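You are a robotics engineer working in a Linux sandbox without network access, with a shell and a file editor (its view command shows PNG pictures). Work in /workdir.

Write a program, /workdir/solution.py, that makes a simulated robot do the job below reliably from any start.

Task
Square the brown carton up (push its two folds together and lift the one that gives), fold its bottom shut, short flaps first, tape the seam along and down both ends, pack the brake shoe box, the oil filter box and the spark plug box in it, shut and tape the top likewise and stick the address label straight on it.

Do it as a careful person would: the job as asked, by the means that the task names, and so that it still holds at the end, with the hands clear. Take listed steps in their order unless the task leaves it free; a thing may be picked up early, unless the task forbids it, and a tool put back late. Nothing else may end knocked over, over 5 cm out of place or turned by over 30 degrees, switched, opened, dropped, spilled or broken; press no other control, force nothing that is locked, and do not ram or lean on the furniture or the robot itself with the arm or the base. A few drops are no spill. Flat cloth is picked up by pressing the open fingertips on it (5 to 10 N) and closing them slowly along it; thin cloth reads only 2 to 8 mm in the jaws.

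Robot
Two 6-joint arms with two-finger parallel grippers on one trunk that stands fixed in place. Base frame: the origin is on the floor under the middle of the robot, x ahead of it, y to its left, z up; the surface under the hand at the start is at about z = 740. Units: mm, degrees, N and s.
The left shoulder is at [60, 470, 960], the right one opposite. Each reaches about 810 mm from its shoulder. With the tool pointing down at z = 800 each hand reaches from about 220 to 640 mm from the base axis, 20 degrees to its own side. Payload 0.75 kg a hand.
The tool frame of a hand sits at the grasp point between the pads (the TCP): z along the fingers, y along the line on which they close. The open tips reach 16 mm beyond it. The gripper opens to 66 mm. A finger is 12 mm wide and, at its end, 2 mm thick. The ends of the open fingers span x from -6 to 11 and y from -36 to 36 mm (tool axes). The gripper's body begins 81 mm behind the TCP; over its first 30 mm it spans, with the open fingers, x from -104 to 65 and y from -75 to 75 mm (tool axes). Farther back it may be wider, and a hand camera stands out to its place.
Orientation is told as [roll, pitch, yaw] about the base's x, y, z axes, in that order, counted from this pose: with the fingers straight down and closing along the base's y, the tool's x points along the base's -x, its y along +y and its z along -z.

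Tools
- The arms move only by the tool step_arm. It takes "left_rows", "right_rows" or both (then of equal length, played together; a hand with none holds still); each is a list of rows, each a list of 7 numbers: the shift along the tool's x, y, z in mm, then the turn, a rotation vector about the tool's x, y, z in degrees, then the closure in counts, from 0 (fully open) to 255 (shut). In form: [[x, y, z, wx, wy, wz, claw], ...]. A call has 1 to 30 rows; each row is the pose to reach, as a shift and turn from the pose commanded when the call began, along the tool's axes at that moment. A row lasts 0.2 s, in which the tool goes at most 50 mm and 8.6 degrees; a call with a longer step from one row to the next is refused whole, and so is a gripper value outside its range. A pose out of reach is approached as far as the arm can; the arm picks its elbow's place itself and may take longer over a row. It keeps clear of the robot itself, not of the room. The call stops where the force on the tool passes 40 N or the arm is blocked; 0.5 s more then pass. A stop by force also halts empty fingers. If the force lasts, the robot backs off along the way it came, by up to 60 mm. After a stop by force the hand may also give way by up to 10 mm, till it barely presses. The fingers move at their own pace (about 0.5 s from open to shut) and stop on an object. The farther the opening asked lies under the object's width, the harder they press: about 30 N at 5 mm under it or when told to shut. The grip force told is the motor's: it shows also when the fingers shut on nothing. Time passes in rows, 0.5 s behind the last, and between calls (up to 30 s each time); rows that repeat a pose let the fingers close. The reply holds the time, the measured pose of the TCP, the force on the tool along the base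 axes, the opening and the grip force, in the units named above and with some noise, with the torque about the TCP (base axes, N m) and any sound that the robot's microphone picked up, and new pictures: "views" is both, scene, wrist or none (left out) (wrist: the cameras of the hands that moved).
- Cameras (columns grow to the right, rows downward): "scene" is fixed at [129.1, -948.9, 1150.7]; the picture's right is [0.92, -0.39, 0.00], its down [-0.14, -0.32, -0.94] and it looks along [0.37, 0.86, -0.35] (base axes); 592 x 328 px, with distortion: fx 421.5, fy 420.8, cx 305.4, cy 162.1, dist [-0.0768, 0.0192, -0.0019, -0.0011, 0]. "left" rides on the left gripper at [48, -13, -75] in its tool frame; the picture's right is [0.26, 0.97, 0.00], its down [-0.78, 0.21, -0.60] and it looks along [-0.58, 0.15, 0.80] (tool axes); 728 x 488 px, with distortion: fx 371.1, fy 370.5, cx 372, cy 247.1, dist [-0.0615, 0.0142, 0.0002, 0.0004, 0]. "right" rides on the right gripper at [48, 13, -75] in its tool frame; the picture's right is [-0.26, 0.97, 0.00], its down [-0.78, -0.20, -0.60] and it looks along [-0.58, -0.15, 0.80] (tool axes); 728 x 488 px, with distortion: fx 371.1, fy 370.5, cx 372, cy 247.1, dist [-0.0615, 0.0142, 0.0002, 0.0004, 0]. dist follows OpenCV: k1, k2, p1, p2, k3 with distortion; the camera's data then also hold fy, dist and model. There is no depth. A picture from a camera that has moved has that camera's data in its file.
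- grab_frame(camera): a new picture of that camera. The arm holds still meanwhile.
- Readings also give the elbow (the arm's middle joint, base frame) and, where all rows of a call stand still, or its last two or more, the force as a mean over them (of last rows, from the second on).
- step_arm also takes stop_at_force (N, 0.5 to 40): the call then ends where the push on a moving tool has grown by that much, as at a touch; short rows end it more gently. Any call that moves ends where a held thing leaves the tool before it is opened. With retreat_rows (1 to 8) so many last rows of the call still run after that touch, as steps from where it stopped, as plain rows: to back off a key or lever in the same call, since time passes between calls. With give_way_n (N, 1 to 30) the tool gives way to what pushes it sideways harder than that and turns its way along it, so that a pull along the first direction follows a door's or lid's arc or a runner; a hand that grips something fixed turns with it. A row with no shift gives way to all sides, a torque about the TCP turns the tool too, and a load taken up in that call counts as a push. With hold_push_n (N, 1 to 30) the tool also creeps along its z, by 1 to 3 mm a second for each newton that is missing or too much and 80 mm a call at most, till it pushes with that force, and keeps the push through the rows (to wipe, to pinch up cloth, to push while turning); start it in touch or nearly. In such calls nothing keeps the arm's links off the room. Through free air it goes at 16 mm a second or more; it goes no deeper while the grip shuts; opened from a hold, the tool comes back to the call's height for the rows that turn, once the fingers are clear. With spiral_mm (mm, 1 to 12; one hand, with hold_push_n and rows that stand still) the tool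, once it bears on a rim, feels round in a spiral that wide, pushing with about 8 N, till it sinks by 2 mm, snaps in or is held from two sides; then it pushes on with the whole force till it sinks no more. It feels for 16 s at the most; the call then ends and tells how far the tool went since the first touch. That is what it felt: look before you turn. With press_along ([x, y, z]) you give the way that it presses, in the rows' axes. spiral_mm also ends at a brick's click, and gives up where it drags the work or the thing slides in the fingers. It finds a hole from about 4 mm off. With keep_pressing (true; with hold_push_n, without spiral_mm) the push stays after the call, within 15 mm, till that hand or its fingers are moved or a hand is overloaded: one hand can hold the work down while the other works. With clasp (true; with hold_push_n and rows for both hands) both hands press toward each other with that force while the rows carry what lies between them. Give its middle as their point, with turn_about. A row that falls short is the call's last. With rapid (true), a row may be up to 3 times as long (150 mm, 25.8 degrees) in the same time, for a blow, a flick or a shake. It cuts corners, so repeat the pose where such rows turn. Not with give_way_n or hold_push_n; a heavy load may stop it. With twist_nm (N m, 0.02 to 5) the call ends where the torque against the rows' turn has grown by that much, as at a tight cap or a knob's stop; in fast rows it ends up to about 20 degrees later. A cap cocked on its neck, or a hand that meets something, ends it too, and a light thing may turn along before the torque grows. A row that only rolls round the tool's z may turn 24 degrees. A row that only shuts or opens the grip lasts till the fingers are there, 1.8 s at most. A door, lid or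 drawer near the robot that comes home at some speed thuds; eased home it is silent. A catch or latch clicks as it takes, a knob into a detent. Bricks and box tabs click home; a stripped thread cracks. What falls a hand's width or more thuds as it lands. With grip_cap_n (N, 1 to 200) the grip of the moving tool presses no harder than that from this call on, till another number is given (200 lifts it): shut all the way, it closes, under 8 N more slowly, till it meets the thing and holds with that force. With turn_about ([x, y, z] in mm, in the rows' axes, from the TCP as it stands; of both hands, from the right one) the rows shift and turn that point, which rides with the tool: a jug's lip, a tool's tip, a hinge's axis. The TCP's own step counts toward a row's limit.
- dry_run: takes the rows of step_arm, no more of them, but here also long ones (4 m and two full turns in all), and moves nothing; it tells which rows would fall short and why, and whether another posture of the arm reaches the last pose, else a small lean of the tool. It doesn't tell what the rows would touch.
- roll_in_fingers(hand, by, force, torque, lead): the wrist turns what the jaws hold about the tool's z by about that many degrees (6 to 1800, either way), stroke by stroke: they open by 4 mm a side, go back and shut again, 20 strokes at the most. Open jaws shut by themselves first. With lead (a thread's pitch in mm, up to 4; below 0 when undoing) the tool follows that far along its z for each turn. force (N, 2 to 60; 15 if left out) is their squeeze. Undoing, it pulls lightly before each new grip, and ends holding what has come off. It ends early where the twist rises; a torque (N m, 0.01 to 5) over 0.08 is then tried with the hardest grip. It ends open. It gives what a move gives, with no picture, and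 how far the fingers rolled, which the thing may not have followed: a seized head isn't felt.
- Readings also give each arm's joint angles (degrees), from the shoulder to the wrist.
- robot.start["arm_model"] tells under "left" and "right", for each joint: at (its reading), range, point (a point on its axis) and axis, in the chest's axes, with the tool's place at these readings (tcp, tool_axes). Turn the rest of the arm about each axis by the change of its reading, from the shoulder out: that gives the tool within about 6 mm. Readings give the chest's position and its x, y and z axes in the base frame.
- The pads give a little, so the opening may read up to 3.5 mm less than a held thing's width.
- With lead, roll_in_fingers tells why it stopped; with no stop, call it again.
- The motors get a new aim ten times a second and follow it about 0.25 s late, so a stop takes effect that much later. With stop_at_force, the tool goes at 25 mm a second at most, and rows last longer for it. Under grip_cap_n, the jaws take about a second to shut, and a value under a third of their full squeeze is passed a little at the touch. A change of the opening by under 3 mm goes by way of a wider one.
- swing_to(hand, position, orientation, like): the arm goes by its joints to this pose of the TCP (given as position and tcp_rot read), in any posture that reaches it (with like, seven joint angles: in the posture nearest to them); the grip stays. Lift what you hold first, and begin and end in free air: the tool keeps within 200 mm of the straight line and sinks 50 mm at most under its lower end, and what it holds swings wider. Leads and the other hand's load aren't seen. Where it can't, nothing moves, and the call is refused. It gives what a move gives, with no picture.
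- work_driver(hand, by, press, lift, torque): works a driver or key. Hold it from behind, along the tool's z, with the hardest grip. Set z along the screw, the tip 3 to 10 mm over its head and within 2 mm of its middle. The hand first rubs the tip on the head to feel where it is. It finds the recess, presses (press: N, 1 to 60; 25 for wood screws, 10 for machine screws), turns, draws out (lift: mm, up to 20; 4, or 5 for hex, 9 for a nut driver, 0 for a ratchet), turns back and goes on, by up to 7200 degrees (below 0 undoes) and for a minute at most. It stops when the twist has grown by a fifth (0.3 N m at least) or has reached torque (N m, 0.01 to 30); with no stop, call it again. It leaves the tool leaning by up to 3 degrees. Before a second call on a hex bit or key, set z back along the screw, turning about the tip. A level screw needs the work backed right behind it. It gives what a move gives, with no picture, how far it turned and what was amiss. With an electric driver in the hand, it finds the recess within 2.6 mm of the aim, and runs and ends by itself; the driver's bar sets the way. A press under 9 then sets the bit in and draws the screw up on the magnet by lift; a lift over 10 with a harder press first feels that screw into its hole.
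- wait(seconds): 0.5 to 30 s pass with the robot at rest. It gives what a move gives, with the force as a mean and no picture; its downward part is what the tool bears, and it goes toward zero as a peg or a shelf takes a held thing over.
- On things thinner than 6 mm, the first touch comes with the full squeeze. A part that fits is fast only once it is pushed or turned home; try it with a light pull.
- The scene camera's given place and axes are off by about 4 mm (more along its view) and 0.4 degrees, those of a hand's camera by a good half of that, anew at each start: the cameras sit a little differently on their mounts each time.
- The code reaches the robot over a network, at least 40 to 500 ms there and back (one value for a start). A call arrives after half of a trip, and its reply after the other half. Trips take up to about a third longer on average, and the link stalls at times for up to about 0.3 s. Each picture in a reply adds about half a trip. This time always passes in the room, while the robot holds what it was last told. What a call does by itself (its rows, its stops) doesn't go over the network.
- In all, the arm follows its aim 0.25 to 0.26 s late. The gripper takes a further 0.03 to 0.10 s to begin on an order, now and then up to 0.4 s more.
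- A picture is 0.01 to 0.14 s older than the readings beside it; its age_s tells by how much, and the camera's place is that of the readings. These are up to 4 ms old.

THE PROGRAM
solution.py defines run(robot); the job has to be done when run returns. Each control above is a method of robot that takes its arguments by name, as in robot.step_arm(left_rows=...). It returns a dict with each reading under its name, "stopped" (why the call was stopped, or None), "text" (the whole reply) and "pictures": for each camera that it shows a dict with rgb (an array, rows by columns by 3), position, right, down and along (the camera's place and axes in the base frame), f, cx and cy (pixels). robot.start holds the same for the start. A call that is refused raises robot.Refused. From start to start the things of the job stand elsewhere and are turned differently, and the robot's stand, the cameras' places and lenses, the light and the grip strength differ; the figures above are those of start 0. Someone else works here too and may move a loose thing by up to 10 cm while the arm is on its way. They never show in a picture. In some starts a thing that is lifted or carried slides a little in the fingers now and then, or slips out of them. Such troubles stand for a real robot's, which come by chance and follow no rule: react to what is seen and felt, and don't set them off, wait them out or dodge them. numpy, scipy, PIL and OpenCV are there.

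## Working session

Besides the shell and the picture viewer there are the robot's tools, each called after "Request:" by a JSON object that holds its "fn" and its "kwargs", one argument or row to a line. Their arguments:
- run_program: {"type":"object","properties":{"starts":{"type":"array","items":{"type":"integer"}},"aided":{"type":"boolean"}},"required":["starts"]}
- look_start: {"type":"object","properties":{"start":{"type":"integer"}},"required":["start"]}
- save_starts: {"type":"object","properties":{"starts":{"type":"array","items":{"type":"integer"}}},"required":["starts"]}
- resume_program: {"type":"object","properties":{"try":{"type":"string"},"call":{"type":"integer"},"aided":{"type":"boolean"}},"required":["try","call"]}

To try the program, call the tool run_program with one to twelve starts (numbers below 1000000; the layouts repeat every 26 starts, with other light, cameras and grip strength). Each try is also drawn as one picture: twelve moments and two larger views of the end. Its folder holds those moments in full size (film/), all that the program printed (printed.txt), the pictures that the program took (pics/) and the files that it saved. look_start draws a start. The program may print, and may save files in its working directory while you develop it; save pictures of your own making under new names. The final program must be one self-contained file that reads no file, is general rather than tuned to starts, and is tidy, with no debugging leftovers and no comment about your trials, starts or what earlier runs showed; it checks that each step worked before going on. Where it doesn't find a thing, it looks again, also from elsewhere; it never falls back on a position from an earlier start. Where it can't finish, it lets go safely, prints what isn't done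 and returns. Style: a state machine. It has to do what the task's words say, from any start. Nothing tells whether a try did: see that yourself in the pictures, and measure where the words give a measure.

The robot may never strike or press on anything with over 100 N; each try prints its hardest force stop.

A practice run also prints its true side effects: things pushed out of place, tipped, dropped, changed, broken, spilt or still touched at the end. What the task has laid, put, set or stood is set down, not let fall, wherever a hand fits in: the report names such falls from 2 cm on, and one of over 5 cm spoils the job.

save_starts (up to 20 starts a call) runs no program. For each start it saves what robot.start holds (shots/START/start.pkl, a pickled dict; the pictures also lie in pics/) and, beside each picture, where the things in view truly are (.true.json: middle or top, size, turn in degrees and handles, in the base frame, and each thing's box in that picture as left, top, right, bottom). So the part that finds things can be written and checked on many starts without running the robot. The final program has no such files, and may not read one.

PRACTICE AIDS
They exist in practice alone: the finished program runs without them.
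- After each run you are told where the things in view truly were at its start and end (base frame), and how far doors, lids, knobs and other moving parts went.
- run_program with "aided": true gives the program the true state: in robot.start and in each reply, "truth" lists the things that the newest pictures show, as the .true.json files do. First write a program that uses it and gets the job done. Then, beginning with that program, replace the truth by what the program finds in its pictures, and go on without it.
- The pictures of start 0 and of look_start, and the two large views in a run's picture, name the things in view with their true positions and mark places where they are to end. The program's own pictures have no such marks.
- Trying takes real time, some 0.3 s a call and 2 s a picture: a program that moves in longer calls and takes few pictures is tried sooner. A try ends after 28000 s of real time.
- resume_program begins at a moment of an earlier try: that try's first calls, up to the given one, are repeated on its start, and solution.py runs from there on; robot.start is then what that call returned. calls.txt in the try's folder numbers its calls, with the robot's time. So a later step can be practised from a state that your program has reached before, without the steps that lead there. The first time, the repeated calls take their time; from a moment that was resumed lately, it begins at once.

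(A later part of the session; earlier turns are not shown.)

```bash
cd /workdir/fin; cat geo.py obj.py vis.py; cat ../dev/dry2.py; cat ../dev/build.sh
```

```text
def block(T, xs, ys, zs):
    """A box given by its extents in the frame T: its centre's pose and half sizes."""
    lo, hi = np.array([xs, ys, zs], float).T
    return T @ pose((lo + hi) / 2), (hi - lo) / 2


HAND_PARTS = [((-38, 25), (-75, 75), (-104, -78)), ((25, 63), (-25, 25), (-97, -73)),
              ((-115, -38), (-25, 25), (-145, -98)), ((-35, 35), (-35, 35), (-230, -104))]
TIP = vec(3.5, 0, 15)
FINGER_ALONG, FINGER_THICK = [0, 15, 35, 55, 75, 93], [2, 7, 14, 24, 28, 28]


def balls(corners, T=np.eye(4)):
    """A box, given by two corners in the frame T, as balls (x, y, z, radius) that fill it and its corners."""
    lo, hi = corners
    r = (hi - lo).min() / 2
    axes = [np.linspace(a + r, b - r, 1 + math.ceil((b - a - 2 * r) / (1.5 * r))) for a, b in zip(lo, hi)]
    inside = [(*apply(T, p), r) for p in itertools.product(*axes)]
    return inside + [(*apply(T, p), 3) for p in itertools.product(*zip(lo + 3, hi - 3))]


@functools.lru_cache(200)
def hand_balls(width, skip):
    """The hand as balls, without the last `skip` mm of the fingertips."""
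    found = [ball for part in HAND_PARTS for ball in balls(np.array(part, float).T)]
    for along in (1, 7, 14, 22, 32, 44, 58, 75):
        if along > skip:
            r, s = np.interp(along, FINGER_ALONG, FINGER_THICK) / 2, along / 73
            found += [(x, side * (width / 2 + 0.087 * along + r), 15 - along, r) for side in (-1, 1)
                      for x in np.linspace(r - 1.5 - 26.5 * s, 8.5 + 21.5 * s - r, 2 if along < 20 else 3)]
    return np.array(found)


def hand_blocks(T, width):
    fingers = [((-14, 18), (-width / 2 - 14, width / 2 + 14), (-20, 15)),
               ((-28, 30), (-width / 2 - 28, width / 2 + 28), (-78, -20))]
    return [block(T, *part) for part in HAND_PARTS + fingers]


def link_blocks(shoulder, q):
    _, P, _ = chain(shoulder, q)
    return [block(pose(a, aim(b - a, cross(b - a, EZ + 0.01))), (-r, r), (-r, r), (-20, np.linalg.norm(b - a) + 20))
            for a, b, r in ((P[1], P[2], 42), (P[2], P[3], 36))]


def distances(points, blocks, within, floor=TABLE):
    """Distance of each point to the floor or the nearest box, as far as it is under `within`."""
    flat = points.reshape(-1, 3)
    lo, hi = flat.min(0) - within, flat.max(0) + within
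    least = np.minimum(flat[:, 2] - floor, within)
    for T, half in blocks:
        span = np.abs(T[:3, :3]) @ half
        if (T[:3, 3] + span > lo).all() and (T[:3, 3] - span < hi).all():
            d = np.abs((flat - T[:3, 3]) @ T[:3, :3]) - half
            out = np.maximum(d, 0)
            deep = np.minimum(np.maximum(np.maximum(d[:, 0], d[:, 1]), d[:, 2]), 0)
            least = np.minimum(least, np.sqrt(np.einsum('ij,ij->i', out, out)) + deep)
    return least.reshape(points.shape[:-1])


LONG, WIDE, TALL, FLAP = 220.0, 150.0, 101.0, 76.0
LONG_SIDES, SHORT_SIDES = ('front', 'back'), ('left', 'right')
SIDES = LONG_SIDES + SHORT_SIDES
BOTTOM, TOP = -1, 1
ROBOT_STAND = block(np.eye(4), (-400, 168), (-700, 700), (700, 850))


class Carton:
    """The carton. Its frame lies in its middle: x along the long walls, y toward the top, z from front to back."""

    def __init__(self, T, shear=2.0, flaps=None):
        self.T, self.shear, self.walls = T, shear, {}
        self.flaps = {(side, end): 0.0 for side in SIDES for end in (BOTTOM, TOP)}
        self.flaps.update(flaps or {})

    def but(self, T=None, shear=None, flaps=None):
        return Carton(self.T if T is None else T, self.shear if shear is None else shear, {**self.flaps, **(flaps or {})})

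    def wall(self, side):
        """Frame in the middle of a wall's card: y toward the top, z outward."""
        if side not in self.walls:
            u = ry(-self.shear) @ EX
            at, out = (-WIDE / 2 * u, -EZ) if side in LONG_SIDES else (LONG / 2 * EX, cross(EY, u))
            sign = 1 if side in ('front', 'right') else -1
            self.walls[side] = self.T @ pose(sign * (at + 2 * out), aim(sign * out, EY))
        return self.walls[side]

    def flap(self, side, end, angle=None):
        """Frame on a flap's crease: y toward its free edge, z outward."""
        angle = self.flaps[side, end] if angle is None else angle
        crease = 50.8 if side in LONG_SIDES else 46.8
        return self.wall(side) @ pose((0, end * crease, 0), rz(90 - 90 * end) @ rx(-angle))

    def blocks(self, *without):
        """Its walls and flaps, leaving out the flaps named."""
        boxes = []
        for side in SIDES:
            half = LONG / 2 if side in LONG_SIDES else WIDE / 2
            boxes.append((self.wall(side), vec(half, TALL / 2, 1.5)))
            boxes += [(self.flap(side, end) @ pose(FLAP / 2 * EY), vec(half - 3, FLAP / 2, 1.5))
                      for end in (BOTTOM, TOP) if (side, end) not in without]
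        return boxes

    def folded(self, sides, end, angle):
        return self.but(flaps={(side, end): angle for side in sides})

    def facing(self, hand, sides=SIDES):
        """The one of these walls that looks most toward the hand's side."""
        return max(sides, key=lambda side: self.wall(side)[1, 2] * SHOULDER[hand][1, 3])

    def lowest(self):
        return min(T[2, 3] - np.abs(T[2, :3]) @ half for T, half in self.blocks())

    def contains(self, point):
        """Whether a point lies within its walls, at any height."""
        x, _, z = apply(inv(self.T), point)
        return self.shear > 60 and abs(self.T[2, 1]) > 0.9 and abs(x) < LONG / 2 and abs(z) < WIDE / 2

    def gap(self, blocks, within=60.0):
        """How far it is from these boxes and the robot's stand."""
        grid = np.array(list(itertools.product(np.linspace(-1, 1, 6), (-1, 0, 1), [0])))
        points = np.array([apply(T, grid * half) for T, half in self.blocks()])
        return distances(points, [*blocks, ROBOT_STAND], within, -np.inf).min()

    def over_table(self, gap=0.0):
        return self.but(T=pose((TABLE + gap - self.lowest()) * EZ) @ self.T)

    def moved(self, x, y, yaw):
        """The carton with its middle at (x, y) and its long walls heading `yaw`."""
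        return self.but(T=pose((x, y, self.T[2, 3]), rz(yaw - self.yaw) @ self.T[:3, :3]))

    @property
    def yaw(self):
        return heading(self.T[:3, 0])


class Room:
    """What one arm has to keep clear of."""

    def __init__(self, arm, blocks, width, held=()):
        self.arm, self.blocks = arm, list(blocks) + [ROBOT_STAND]
        self.balls = np.array([*hand_balls(width, 0), *held])

    def gap(self, q):
        T, P, _ = chain(self.arm.shoulder, q)
        points = np.vstack([apply(T, self.balls[:, :3]), P[2] + np.linspace(0, 1, 9)[:, None] * (P[3] - P[2])])
        return (distances(points, self.blocks, 70) - np.append(self.balls[:, 3], [38] * 9)).min()

    def way(self, start, goal, margin=18.0):
        """A clear path of joint angles, by two random trees that grow toward each other."""
        scale = vec(8, 8, 6, 3, 3.5, 1.5)
        ends = [(q, self.gap(q) - 2) for q in (start, goal)]

        def free(a, b):
            n = int(np.linalg.norm((b - a) * scale) / 14) + 1
            for k in np.argsort(np.arange(1, n + 1) * 0.618 % 1) + 1:
                q = a + (b - a) * k / n
                need = min([margin] + [gap + 0.12 * np.linalg.norm((q - end) * scale) for end, gap in ends])
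                if slack(q - self.arm.offset) < 0.6 or self.gap(q) < need:
                    return False
            return True

        def tidy(path):
            for _ in range(25):
                if len(path) > 2:
                    i, j = sorted(rng.choice(len(path), 2, replace=False))
                    if j > i + 1 and free(path[i], path[j]):
                        path = path[:i + 1] + path[j:]
            return path

        rng = np.random.default_rng(0)
        if free(start, goal):
            return [goal]
        trees = [[(start, None)], [(goal, None)]]
        for k in range(900):
            grown, other = trees[k % 2], trees[1 - k % 2]
            mix = start + rng.uniform(-0.1, 1.1) * (goal - start)
            aimed = mix + vec(0, -12, 0, 0, 0, 0) + rng.normal(0, 1, 6) * vec(12, 14, 16, 15, 15, 15) * (0.5 + k / 200)
            node = min(grown, key=lambda n: np.linalg.norm((n[0] - aimed) * scale))
            q = node[0] + (aimed - node[0]) * min(1, 110 / np.linalg.norm((aimed - node[0]) * scale))
            if not free(node[0], q):
                continue
            grown.append((q, node))
            near = min(other, key=lambda n: np.linalg.norm((n[0] - q) * scale))
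            if free(q, near[0]):
                halves = [[], []]
                for half, n in zip(halves, (grown[-1], near)):
                    while n is not None:
                        half.append(n[0])
                        n = n[1]
                return tidy(halves[k % 2][::-1] + halves[1 - k % 2])[1:]
        return None


class Thing:
    """Something that stands on a level: its frame, the solids that show in pictures and the boxes that it fills."""

    def __init__(self, T, looks, fills):
        self.T, self.looks, self.fills = T, looks, fills

    def at(self, T):
        thing = copy.copy(self)
        thing.T = T
        return thing

    def shape(self):
        return [(self.T @ T, solid, colour) for T, solid, colour in self.looks]

    def blocks(self):
        return [(self.T @ T, half) for T, half in self.fills]


def part(xs, ys, zs):
    return block(np.eye(4), xs, ys, zs)


class Box(Thing):
    def __init__(self, colour, length, width, height):
        x, y = (-length / 2, length / 2), (-width / 2, width / 2)
        looks = solids([part(x, y, (height * 0.6, height))], colour + '+white') + solids([part(x, y, (0, height * 0.6))])
        super().__init__(np.eye(4), looks, [part(x, y, (0, height))])
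        self.colour, self.size = colour, vec(length, width, height)

    def tumbled(self):
        """The box as it lies on its two largest faces."""
        a, b, c = sorted(self.size, reverse=True)
        return [Box(self.colour, a, b, c), Box(self.colour, a, c, b)]


BOXES = {'brake shoe box': Box('red', 116, 54, 34), 'oil filter box': Box('green', 50, 50, 40),
         'spark plug box': Box('yellow', 86, 24, 24)}

# The tape gun lies on its side: x toward its nose, z up. It runs along -y when its nose is down.
ROLLER, HANDLE_MIDDLE = vec(141, -51, 29), vec(-88, -16, 30)
ROUNDED = [(7 * np.sign(math.cos(a)) + 4 * math.cos(a), 12 * np.sign(math.sin(a)) + 4 * math.sin(a))
           for a in np.radians([90 * k + d for k in range(4) for d in (2, 30, 60, 88)])]
GUN = Thing(np.eye(4),
            [(np.eye(4), drum(36.5, 9.4, 54, 5, 53), 'tape'), (np.eye(4), drum(36.5, 9.4, 35.4, 5, 54.7), 'red'),
             (np.eye(4), Prism([(82, 32), (126, -45), (127, -44), (83, 33)], 5, 53), 'tape'),
             (pose(HANDLE_MIDDLE, aim(EX, EZ)), Prism(ROUNDED, -64.5, 64.5), 'red'),
             *solids([part((120, 156), (-64, -18), (4, 54)), part((-60, 120), (-48, 0), (0, 4))])],
            [part((-153, -22), (-27, -5), (14, 46)), part((-22, 94), (-46, 64), (0, 58)), part((94, 154), (-63, -15), (0, 54))])


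def gun_in_hand(hold):
    """The gun's frame in tool axes. `hold`: where the handle is gripped (along, across, up), its hang and its play."""
    along, across, up, hang, play = hold
    return inv(pose((along, HANDLE_MIDDLE[1] + across + 0.3 * play, up), rz(-play) @ ry(-hang) @ DOWN))


# The label lies on its feeder and juts out toward -y.
LABEL_LENGTH, LABEL_WIDTH, LABEL = 114.0, 76.0, pose((0, -27, 75), rz(90))
FEEDER = Thing(np.eye(4), solids([part((-38, 38), (-84, 30), (74.5, 75))], 'paper') + solids([part((-59, 59), (-54, 58), (40, 74))], 'dark'),
               [part((-60, 60), (-60, 60), (0, 75))])
JUTTING_LABEL = Thing(np.eye(4), [], [part((-38, 38), (-84, -58), (68, 78))])
STUCK_LABEL = Thing(np.eye(4), solids([part((-57, 57), (-38, 38), (0, 0.5))], 'paper'), [])

# The leaflet leans away from its lower edge, which runs along y.
LEAFLET = Thing(np.eye(4), [], [block(pose(0 * EX, ry(30)), (-5, 100), (-320, 320), (-10, 310))])
FLAT = Thing(np.eye(4), solids(Carton(pose(6.1 * EZ)).blocks(), 'card'), [])

class View:
    """A picture with its lens and the camera's pose (columns: right, down, along)."""

    def __init__(self, camera, pic):
        self.camera, self.keen = camera, 0.4 if camera == 'scene' else 1.0
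        self.rgb = np.ascontiguousarray(pic['rgb'])
        self.h, self.w = self.rgb.shape[:2]
        self.K = np.array([[pic['f'], 0, pic['cx']], [0, pic.get('fy', pic['f']), pic['cy']], [0, 0, 1.0]])
        self.dist = np.array(pic.get('dist', np.zeros(5)), float)
        u, _, vt = np.linalg.svd(np.column_stack([pic['right'], pic['down'], pic['along']]))
        self.T = self.told = pose(pic['position'], u @ vt)

    def project(self, P, T=None):
        T = self.T if T is None else T
        c = (np.asarray(P, float) - T[:3, 3]) @ T[:3, :3]
        z = np.maximum(c[..., 2], 1e-3)
        x, y = c[..., 0] / z, c[..., 1] / z
        r2 = np.minimum(x * x + y * y, 2.5)
        k1, k2, p1, p2, k3 = self.dist
        s = 1 + r2 * (k1 + r2 * (k2 + r2 * k3))
        xc, yc = np.clip(x, -2, 2), np.clip(y, -2, 2)
        u = x * s + 2 * p1 * xc * yc + p2 * (r2 + 2 * xc * xc)
        v = y * s + p1 * (r2 + 2 * yc * yc) + 2 * p2 * xc * yc
        return np.stack([self.K[0, 0] * u + self.K[0, 2], self.K[1, 1] * v + self.K[1, 2]], -1)

    def shows(self, px):
        return sample(self.free, px[None])[0] > 0.9 if len(px) else np.zeros(0, bool)


CAMERA = {hand: pose((47.6, -12.5 * side, -75), aim((-0.5766, 0.1524 * side, 0.8027), (-0.7759, 0.2057 * side, -0.5964)))
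          for hand, side in zip(HANDS, (1, -1))}
# kinematic dry run with stubbed perception: dry2.py starts...
import sys,os,pickle,time,traceback,json,types
os.environ['OMP_NUM_THREADS']=os.environ['OPENBLAS_NUM_THREADS']='1'
for f in 'kin vis geo pln mot per cal obj eye way job'.split(): exec(compile(open(f'/workdir/fin/{f}.py').read(),f'/workdir/fin/{f}.py','exec'))
np.set_printoptions(suppress=True, precision=1, linewidth=200)
VERB='-v' in sys.argv
class Fake:
    class Refused(Exception): pass
    def __init__(s,n):
        s.start=pickle.load(open(f'/workdir/shots/{n}/start.pkl','rb')); s.n=s.pics=s.t=0
        s.T={h:read_pose(h,s.start) for h in HANDS}; s.q={h:joints(h,s.start) for h in HANDS}; s.w=dict(left=66,right=66)
    def reply(s):
        s.n+=1; r=dict(stopped=None,text='')
        for h in HANDS:
            r[h+'_position']=s.T[h][:3,3]; r[h+'_tcp_rot']=to_rpy(s.T[h][:3,:3]); r[h+'_gripper_width']=s.w[h]; r[h+'_joint angles']=np.insert(s.q[h]*SIGN[h],2,0)
        return r
    def step_arm(s,left_rows=None,right_rows=None):
        for h,rows in (('left',left_rows),('right',right_rows)):
            if rows:
                a=s.job.arm[h]; T0=s.T[h]
                for r in rows:
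                    s.T[h]=T0@pose(r[:3],expm(r[3:6])); q=ik(SHOULDER[h],s.T[h],s.q[h]); s.q[h]=s.q[h] if q is None else q
                s.w[h]=max(66*(1-rows[-1][6]/255),s.job.between if s.job.between and h==s.job.who else 0)
        s.t+=.2*len(left_rows or right_rows)+.8; return s.reply()
    def swing_to(s,hand,position,orientation,like):
        s.T[hand]=pose(position,from_rpy(orientation)); s.q[hand]=np.delete(like,2)*SIGN[hand]; return s.reply()
GOOD=types.SimpleNamespace(support=.9,count=99)
fit_carton=lambda v,k,a,r=0:(k,GOOD); locate=lambda v,t,*a:(t,GOOD); fit_hold=lambda v,T,w,h,d:(np.append(h[:4],h[4] or -6.5),GOOD)
Body.settle=lambda s,*a,**k:None; Body.hears=lambda s,x:True; Arm.lag=lambda s:np.zeros(3)
def look(s,c): s.body.robot.pics+=1
Eyes.look=look
def layout(n):
    T={}
    for c in ('left','right','scene'):
        d=json.load(open(f'/workdir/shots/{n}/pics/000_{c}.true.json'))
        for t in (d if isinstance(d,list) else d['things']): T[t['name']]=t
    p=f'/workdir/dev/truth/{n}.pkl'
    if os.path.exists(p): T.update(pickle.load(open(p,'rb')))
    return T
class Dry(Job):
    between=who=None
    def survey(s):
        T=layout(s.n); P=lambda t,off=0:pose([*t['centre'][:2],740],rz(t['yaw']))@pose([off,0,0])
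        s.carton=Carton(P(T['brown carton'],75)).over_table(); F=P(T['label feeder'])
        s.things={GUN_NAME:GUN.at(P(T['red tape gun'])),'label feeder':FEEDER.at(F),LABEL_NAME:JUTTING_LABEL.at(F),**{b:BOXES[b].at(P(T[b])) for b in BOXES}}
        if 'leaflet' in T: s.things['leaflet']=LEAFLET.at(P(T['leaflet'])@pose((0,-96,0),rz(90)))
        s.gun_home=s.things[GUN_NAME].T; a,b=T.get('edges',(max(190,F[0,3]-320),F[1,3]+330))
        s.edges=[pose((a,0,740),rz(180)),pose((0,b,740),rz(90))]
        for h in HANDS: s.body.travel(h,PARK,UNSEEN,OPEN)
        return s.make_room
    def feel_table(s,plan): pass
    def close_in(s,name,hand,run):
        r=super().close_in(name,hand,run); s.between,s.who=(22 if name==GUN_NAME else BOXES[name].size[1]),hand
        if name in BOXES: s.line+=f'({name[0]}{hand[0]})'
        return r
    def sight(s,name,hand):
        if name in s.packed: T=inv(seam(s.carton))@s.thing(name).T; s.line+=f'<{T[0,3]:.0f},{T[1,3]:.0f},{heading(T[:3,0])%180:.0f}>'
        s.between=None; return np.eye(4)
    def slide_to(s,g): s.line+=f'[slide {g.T[0,3]:.0f},{g.T[1,3]:.0f},{g.yaw:.0f}]'; super().slide_to(g)
    def drag_flat(s): super().drag_flat(); g=s.carton; s.line+=f'[drag {g.T[0,3]:.0f},{g.T[1,3]:.0f},{g.yaw:.0f}]'
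    def tip_over(s,*a): super().tip_over(*a); g=s.carton; s.line+=f'[to {g.T[0,3]:.0f},{g.T[1,3]:.0f},{g.yaw:.0f}]'
    def enter(s,state):
        t=time.time(); s.line+=' '+state.__name__[:7]
        try: return state()
        finally:
            if time.time()-t>25: s.line+=f'<{time.time()-t:.0f}s>'
def one(n):
    R=Fake(n); J=R.job=Dry(R); J.n=n; J.line=''; t=time.time(); st=J.survey
    try:
        while st: st=J.enter(st)
        J.line+=' OK'
    except Exception as e:
        tb=traceback.extract_tb(sys.exc_info()[2]); J.line+=f'\n   FAIL {e!r} '+'>'.join(f'{f.name}:{f.lineno}' for f in tb[2:])
        pickle.dump((J.carton.T,J.carton.flaps),open(f'/tmp/fail{n}.pkl','wb'))
    line=J.line.replace(' survey make_ro',' ').replace(' make_ro','').replace(' fold_sh fold_lo tape',' F').replace(' turn tape','')
    print(n,line,f'| calls {R.n} pics {R.pics} sim {R.t:.0f} cpu {time.time()-t:.0f}',flush=True); return J
if __name__=='__main__':
    from multiprocessing import Pool
    def job(n): one(n)
    with Pool(2) as p: p.map(job,[int(a) for a in sys.argv[1:] if a[0]!='-'],1)
#!/bin/bash
# build.sh [extra dev files] -> solution.py
cd /workdir/fin; cat kin.py vis.py geo.py pln.py mot.py per.py cal.py obj.py eye.py way.py job.py > /tmp/core.py
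cd /workdir/dev; cat /tmp/core.py "$@" > ../solution.py; python3 -m py_compile ../solution.py
```

```bash
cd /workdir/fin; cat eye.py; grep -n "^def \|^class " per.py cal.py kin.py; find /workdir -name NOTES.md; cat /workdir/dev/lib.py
```

```text
# Joint angles from which the hands' cameras see the table from many sides.
SURVEY = {'left': [(14, 7, 119, -52, 70, -62), (-9, 10, 116, -58, 50, -116), (-69, 24, 82, 14, 58, -107),
                   (-45, 50, 37, 6, 110, 42), (-66, 50, 42, 31, 95, 127), (-67, 22, 96, 57, 34, 105)],
          'right': [(34, 28, 82, -33, 99, -70), (54, 42, 57, -37, 100, -98), (47, 47, 44, 3, 103, 91),
                    (62, 42, 49, -6, 85, 84), (36, 16, 113, 87, 24, 81), (-60, 7, 125, 49, 81, 19)]}
UNSEEN = [part((100, 900), (-900, 900), (TABLE, 830)), part((570, 900), (-550, 150), (TABLE, 1005))]

# How far the unknowns may be off. An arm: joints, camera (shift, turn), shoulder (shift, tilt). Then the fixed camera.
ARM_DOUBT, SCENE_DOUBT = [2.5] * 6 + [0.4] * 3 + [0.3] * 3 + [4, 3, 2, 0.35, 0.35], [4, 4, 7, 0.4, 0.4, 0.4]
UNKNOWNS = {'left': slice(0, 17), 'right': slice(17, 34), 'scene': slice(34, 40)}


class Eyes:
    """The three cameras, and what they tell about the robot's own errors."""

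    def __init__(self, body):
        self.body, self.errors = body, np.zeros(40)
        self.mount, self.grey, self.clear = dict(CAMERA), {}, {}

    def look(self, camera):
        view = View(camera, self.body.call('grab_frame', camera=camera)['pictures'][camera])
        view.robot = solids([part((-400, 160), (-700, 700), (800, 833))])
        for hand, arm in self.body.arm.items():
            if hand == camera:
                view.q, view.open = arm.bent(), arm.width > OPEN - 3
            else:
                view.robot += solids(arm.blocks())
        return self.prepare(view)

    def prepare(self, view):
        """Gives a picture its camera's true pose, its colours and the part that the fingers leave free."""
        view.T = self.place(view, self.errors[UNKNOWNS[view.camera]])
        view.colours, view.free = Colours(view.rgb, self.grey.get(view.camera)), np.zeros((view.h, view.w), np.float32)
        view.free[4:-4, 4:-4] = 1
        if view.camera in self.clear:
            view.free *= self.clear[view.camera] if view.open else self.beside_fingers([view])
        return view

    @staticmethod
    def beside_fingers(views):
        dark = (np.mean([view.colours['dark'] for view in views], 0) > 0.8).astype(np.uint8)
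        dark[:100] = 0
        return 1 - cv2.dilate(cv2.morphologyEx(dark, cv2.MORPH_OPEN, np.ones((7, 7))), np.ones((9, 9)))

    @staticmethod
    def shoulder(hand, errors):
        return SHOULDER[hand] @ pose(errors[12:15], expm((*errors[15:17], 0)))

    def place(self, view, errors):
        if view.camera == 'scene':
            return view.told @ pose(errors[:3], expm(errors[3:]))
        tool = fk(self.shoulder(view.camera, errors), view.q + errors[:6])
        return tool @ self.mount[view.camera] @ pose(errors[6:9], expm(errors[9:12]))

    def learn_cameras(self, views):
        """Each camera's colour cast and, for the hands, its place against the fingertips and their outline."""
        for camera in UNKNOWNS:
            own = [view for view in views if view.camera == camera]
            self.grey[camera] = np.median([view.colours.grey for view in own], 0)
            if camera in HANDS:
                self.mount[camera] = pose(camera_shift(camera, own)) @ CAMERA[camera]
                self.clear[camera] = self.beside_fingers(own)
        for view in views:
            self.prepare(view)

    def calibrate(self, views, things, reaches, spacing):
        """Fits the robot's errors and the things' places together, so that all pictures agree; gives the share that does."""
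        first, count = dict(things), len(self.errors)
        shape = functools.lru_cache(64)(lambda name, *x: first[name].at(shifted(first[name].T, x)).shape())
        place = functools.lru_cache(64)(lambda view, *x: self.place(view, np.array(x)))
        fit = Fit(views, lambda x: sum((shape(name, *d) for name, d in zip(first, x[count:].reshape(-1, 3))), []),
                  ARM_DOUBT * 2 + SCENE_DOUBT + [40, 40, 10] * len(first), (), reaches, spacing,
                  np.append(self.errors, np.zeros(3 * len(first))), lambda view, x: place(view, *x[UNKNOWNS[view.camera]]))
        self.errors = fit.x[:count]
        for name, d in zip(first, fit.x[count:].reshape(-1, 3)):
            things[name] = first[name].at(shifted(first[name].T, d))
        for hand, arm in self.body.arm.items():
            errors = self.errors[UNKNOWNS[hand]]
            arm.q = arm.q - arm.offset + errors[:6]
            arm.shoulder, arm.offset = self.shoulder(hand, errors), errors[:6]
            arm.goal = fk(arm.shoulder, arm.q)
        return fit.support


def locate(views, thing, around=(), radius=0.0, turns_tried=(0,), step=8.0):
    """The thing where the pictures show it, within a radius of where it is thought to be, and the fit that says so."""
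    def shapes(start):
        return lambda x: start.at(shifted(start.T, x)).shape()

    if radius:
        thing = thing.at(shifted(thing.T, hunt(views, shapes(thing), radius, turns_tried, around, step)))
    fit = Fit(views, shapes(thing), [20, 20, 10], around, spacing=4.0)
    return thing.at(shifted(thing.T, fit.x)), fit


def find_box(views, box, around=(), barred=(), level=TABLE):
    middle = thickest(views, box.colour, level + box.size[2], box.size[1] + 10, barred)
    return locate(views, box.at(pose((*middle, level))), around, 32, range(0, 180, 15), 5)


def find_gun(views):
    roll = thickest(views, 'tape', TABLE + 53, 100)
    tries = [locate(views, GUN.at(pose((*roll, TABLE), rz(yaw)) @ pose((-40, -8, 0))), (), 60, (-20, -10, 0, 10, 20))
             for yaw in (0, 45, -45)]
    return max(tries, key=lambda found: found[1].count)


def find_feeder(views):
    middles = itertools.product((480, 620), (-60, 80, 220))
    tries = [locate(views, FEEDER.at(pose((*middle, TABLE), rz(-90))), (), 100, range(-40, 41, 10)) for middle in middles]
    return max(tries, key=lambda found: found[1].count * found[1].support)


def find_line(views, middles, yaws, reach, judge):
    """The straight line on the table, as a frame with x across it, whose two sides `judge` likes best; and its score."""
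    along, best = np.linspace(-reach, reach, 26), (None, -np.inf)
    for yaw in yaws:
        line, score = middles[:, None] + along[:, None] * rz(yaw)[:, 1], 0.0
        for view in views:
            near, far = (view.project(line + side * 5 * rz(yaw)[:, 0]) for side in (-1, 1))
            rise = np.log((sample(view.colours.light, far) + 0.01) / (sample(view.colours.light, near) + 0.01))
            grey = view.colours['paper'] * view.free
            score += judge(np.clip(rise / 0.15, -1, 1) * sample(grey, near), sample(grey, far), sample(view.free, far))
        if score.max() > best[1]:
            best = (pose(middles[score.argmax()], rz(yaw)), score.max())
    return best


def find_leaflet(views):
    """The leaflet, from the straight edge beyond which the table turns brighter."""
    middles = np.array(list(itertools.product(np.arange(500, 860, 3.0), np.arange(-330, 0, 60.0), [TABLE])))
    foot, score = find_line(views, middles, range(-20, 21, 2), 200, lambda rise, grey, free: (rise * grey).sum(1))
    return LEAFLET.at(foot) if score > 8 else None


def find_table(views):
    """The table's near and left edges, as frames with x pointing off the table."""
    def judge(rise, grey, free):
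        return np.abs((rise * free).sum(1))

    near = np.array([(x, -50, TABLE) for x in np.arange(140, 380, 4.0)])
    left = np.array([(450, y, TABLE) for y in np.arange(250, 640, 4.0)])
    return [find_line(views, near, range(168, 193), 300, judge)[0], find_line(views, left, range(78, 103), 170, judge)[0]]


def fit_carton(views, carton, around, radius=0.0):
    """The carton's place, squareness and open flaps as the pictures show them."""
    flat = carton.shear < 10
    loose = [] if flat else [flap for flap, angle in carton.flaps.items() if angle < 70 and flap[1] * carton.T[2, 1] > -0.5]

    def built(x):
        flaps = {flap: carton.flaps[flap] + turn for flap, turn in zip(loose, x[4:])}
        return carton.but(shifted(carton.T, x), carton.shear + x[3], flaps).over_table()

    def shape(x):
        return solids(built(x).blocks(), 'card+tape')

    if radius:
        shift = hunt(views, lambda x: shape(np.append(x, 0)), radius, range(-40, 41, 10), around, 10)
        carton = carton.but(T=shifted(carton.T, shift))
    fit = Fit(views, shape, [25, 25, 10, 0.5 if flat else 4] + [8] * len(loose), around, (30, 18, 10, 6, 4), 7.0)
    return built(fit.x), fit


def find_carton(views, carton, around):
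    """The carton where it is thought to be, else wherever it has got to and on whichever side it has come to lie."""
    best = fit_carton(views, carton, around)
    tips = [0 * EX] + [angle * axis for axis, angle in ((EX, 90), (EX, -90), (EY, 90), (EY, -90), (EX, 180)) if carton.shear > 60]
    for tip in tips:
        if best[1].support > 0.6:
            break
        found = fit_carton(views, carton.but(carton.T @ pose(0 * EX, expm(tip))).over_table(), around, 150)
        best = max(best, found, key=lambda pair: pair[1].support * math.sqrt(pair[1].count))
    return best


def fit_hold(view, tool, width, hold, doubt):
    """How the gun sits in the right hand, from that hand's picture."""
    view.free = np.ones((view.h, view.w), np.float32)
    for side in (-1, 1):
        finger = [(x, side * (width / 2 + y), z) for x, y, z in ((9, 2, 16), (-2, 0, 16), (27, 30, -45), (27, 9, -45), (-20, 9, -45))]
        cv2.fillConvexPoly(view.free, cv2.convexHull(view.project(apply(tool, finger)).astype(np.int32)), 0)

    def shape(x):
        return GUN.at(tool @ gun_in_hand(hold + x)).shape()

    starts = [vec(0, 0, 0, hang, play) * np.array(doubt) for hang in (0, -1, 1) for play in (0, -1, 1)]
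    fit = max((Fit([view], shape, doubt, (), (40, 25, 14, 8, 5), 1.5, start) for start in starts), key=lambda fit: fit.count)
    return hold + fit.x, fit
per.py:3:def ramp(x, a, b):
per.py:7:class Colours(dict):
per.py:41:def sample(image, px):
per.py:47:class Prism:
per.py:82:def brick(x, y, z):
per.py:86:def drum(x, y, radius, low, high):
per.py:90:def solids(blocks, colour=None):
per.py:94:def outline(view, shape, around, spacing):
per.py:118:class Match:
per.py:159:def unit_rows(a):
per.py:163:def frames_of(shape):
per.py:167:def descend(misses, x, doubt, scale, rounds=2, extra=None):
per.py:178:class Fit:
per.py:202:def shifted(T, x):
per.py:207:def hunt(views, build, radius, turns_tried, around=(), step=8.0):
per.py:226:def thickest(views, colour, level, size, barred=()):
cal.py:8:def camera_shift(hand, views):
kin.py:20:def vec(*a):
kin.py:24:def unit(v):
kin.py:29:def cross(a, b):
kin.py:33:def rx(d):
kin.py:38:def ry(d):
kin.py:43:def rz(d):
kin.py:48:def expm(w):
kin.py:53:def logm(R):
kin.py:57:def from_rpy(r):
kin.py:61:def to_rpy(R):
kin.py:65:def aim(z, y):
kin.py:72:def pose(p, R=np.eye(3)):
kin.py:78:def raised(T, height):
kin.py:82:def inv(T):
kin.py:86:def apply(T, P):
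kin.py:90:def wrap(a, period=360.0):
kin.py:94:def heading(v):
kin.py:101:def chain(shoulder, q):
kin.py:115:def fk(shoulder, q):
kin.py:119:def ik(shoulder, T, near=None):
kin.py:143:def slack(q):
kin.py:150:def joints(hand, reading):
kin.py:154:def read_pose(hand, reading):
kin.py:158:def blend(A, B, s):
kin.py:162:def apart(A, B):
/workdir/dev/NOTES.md
import sys,pickle,glob,os,time
sys.path.insert(0,'/workdir/dev')
from mont import mont
for f in 'kin vis geo pln mot per obj cal eye'.split(): exec(compile(open(f'/workdir/fin/{f}.py').read(),f,'exec'))
np.set_printoptions(suppress=True, precision=1, linewidth=200)
def err(T,U,per=360):
    d=T[:2,3]-U[:2,3]; return f"{d[0]:5.1f}{d[1]:5.1f}{wrap(logm(T[:3,:3]@U[:3,:3].T)[2],per):5.1f}"
def overlay(v,shape,s=1,around=()):
    im=cv2.resize(v.rgb[...,::-1],None,fx=s,fy=s,interpolation=cv2.INTER_CUBIC).copy()
    dot=lambda p,c:cv2.circle(im,tuple(int(a) for a in ((p+.5)*s-.5)*8),8,c,-1,cv2.LINE_AA,3)
    for p in v.project(outline(v,shape,list(around),2)[2]):
        if abs(p).max()<2000: dot(p,(255,0,0))
    m=Match(v,shape,list(around),5,4)
    for p in (m.px if len(m.part) else []): dot(p,(0,255,0))
    return im
def old_views(d,E):
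    out=[]
    for o in pickle.load(open(d+'/views.pkl','rb')):
        v=View.__new__(View); v.__dict__.update(o); v.keen=0.4 if v.camera=='scene' else 1
        v.robot=solids([part((-400,160),(-700,700),(800,833))])
        for h,(T,w) in v.arms.items():
            if h!=v.camera: v.robot+=solids(hand_blocks(T,w)+link_blocks(SHOULDER[h],ik(SHOULDER[h],T)))
            else: a=E.body.arm[h]; a.q_read=v.q_read; v.q=a.bent(); v.open=w>63
        out.append(E.prepare(v))
    return out
class FakeRobot:
    def __init__(s,n=11): s.start=pickle.load(open(f'/workdir/shots/{n}/start.pkl','rb'))
def true_poses(T):
    P=lambda t,off=0:pose([*t['centre'][:2],740],rz(t['yaw']))@pose([off,0,0])
    return {n:P(T[k],75 if k=='brown carton' else 0) for k,n in (('brown carton','carton'),('red tape gun','tape gun'),('label feeder',)*2,('leaflet',)*2,*((b,b) for b in BOXES)) if k in T}
```

```bash
cd /workdir/dev; cat t_map.py; sed -n 1,120p ../fin/kin.py | sed -n 1,20p; ls truth; ls ../runs | tail -3
```

```text
exec(open('/workdir/dev/lib.py').read()); exec(open('/workdir/fin/way.py').read())
B=Body(FakeRobot()); P=Planner(B.arm,[])
for a in B.arm.values(): a.q=PARK
def K(kind,x,y,yaw):
    if kind=='flat': return Carton(pose((x,y,746),rz(yaw)),2).over_table()
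    if kind=='tube': return Carton(pose((x,y,746),rz(yaw)),90).over_table()
    if kind=='down': return Carton(pose((x,y,746),rz(yaw)@rx(-90)),90).over_table()
    if kind=='up': return Carton(pose((x,y,746),rz(yaw)@rx(90)),90).folded(SIDES,BOTTOM,90).over_table()
def table(name,f,yaws,xs=(300,370,440),ys=(-200,-130,-60,10)):
    t0=time.time(); print(name)
    for yaw in yaws: print(' ',yaw,' | '.join(' '.join(f'{min(cost_of(f(x,y,yaw)),999):4.0f}' for y in ys) for x in xs))
    print('  s/plan',round((time.time()-t0)/len(yaws)/len(xs)/len(ys),2))
if __name__=='__main__':
  table('square',lambda x,y,w:P.square(K('flat',x,y,w)),(-60,-75,-90,-105),(330,400,470),(-300,-230,-160,-90))
  table('short B',lambda x,y,w:P.short_flaps(K('down',x,y,w),BOTTOM),(-90,-115))
  table('long B',lambda x,y,w:P.long_flaps(K('down',x,y,w).folded(SHORT_SIDES,BOTTOM,88),BOTTOM),(-115,-135))
  table('tape B',lambda x,y,w:P.tape(K('down',x,y,w).folded(SIDES,BOTTOM,90),-55,USUAL_HOLD),(-100,-115,-135,-150))
  table('tape T',lambda x,y,w:P.tape(K('up',x,y,w).folded(SIDES,TOP,90),-55,USUAL_HOLD),(-100,-115,-135,-150))
  print(gun_on(np.eye(4),0,0,0)[:3,:3], K('down',400,0,-90).T, K('up',400,0,-90).T[2,3], K('flat',400,0,-90).T[2,3])
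def why(**keys):
    for h,ks in keys.items():
        O=[k.options(B.arm[h]) for k in ks]; r=choose(B.arm[h],ks)
        print(h,[len(o[0]) for o in O],[round(o[2].min()) for o in O if len(o[0])],r and round(r.cost))
        if r: print('   ',[(T[:3,2]*10).round().astype(int).tolist() for T in r.poses])
import contextlib
import copy
import functools
import itertools
import math
import numpy as np
import cv2
from scipy.spatial.transform import Rotation as Rot

HANDS = ('left', 'right')
TABLE = 740.0
EX, EY, EZ = np.eye(3)
DOWN = np.diag([-1.0, 1.0, -1.0])
SIGN = {'left': np.array([-1, 1, 1, -1, 1, -1.0]), 'right': np.ones(6)}
Q_LO = np.array([-175, -104, 2, -175, -105, -175.0])
Q_HI = np.array([175, 70, 178, 175, 126, 175.0])
UPPER, UPPER_BEND, FORE, WRIST = math.hypot(60, 300), math.degrees(math.atan2(60, 300)), 300.0, 199.7


def vec(*a):
0.pkl
1.pkl
10.pkl
12.pkl
13.pkl
17.pkl
2.pkl
20.pkl
21.pkl
22.pkl
5.pkl
6.pkl
051_start22
051_start5
051_start6
```

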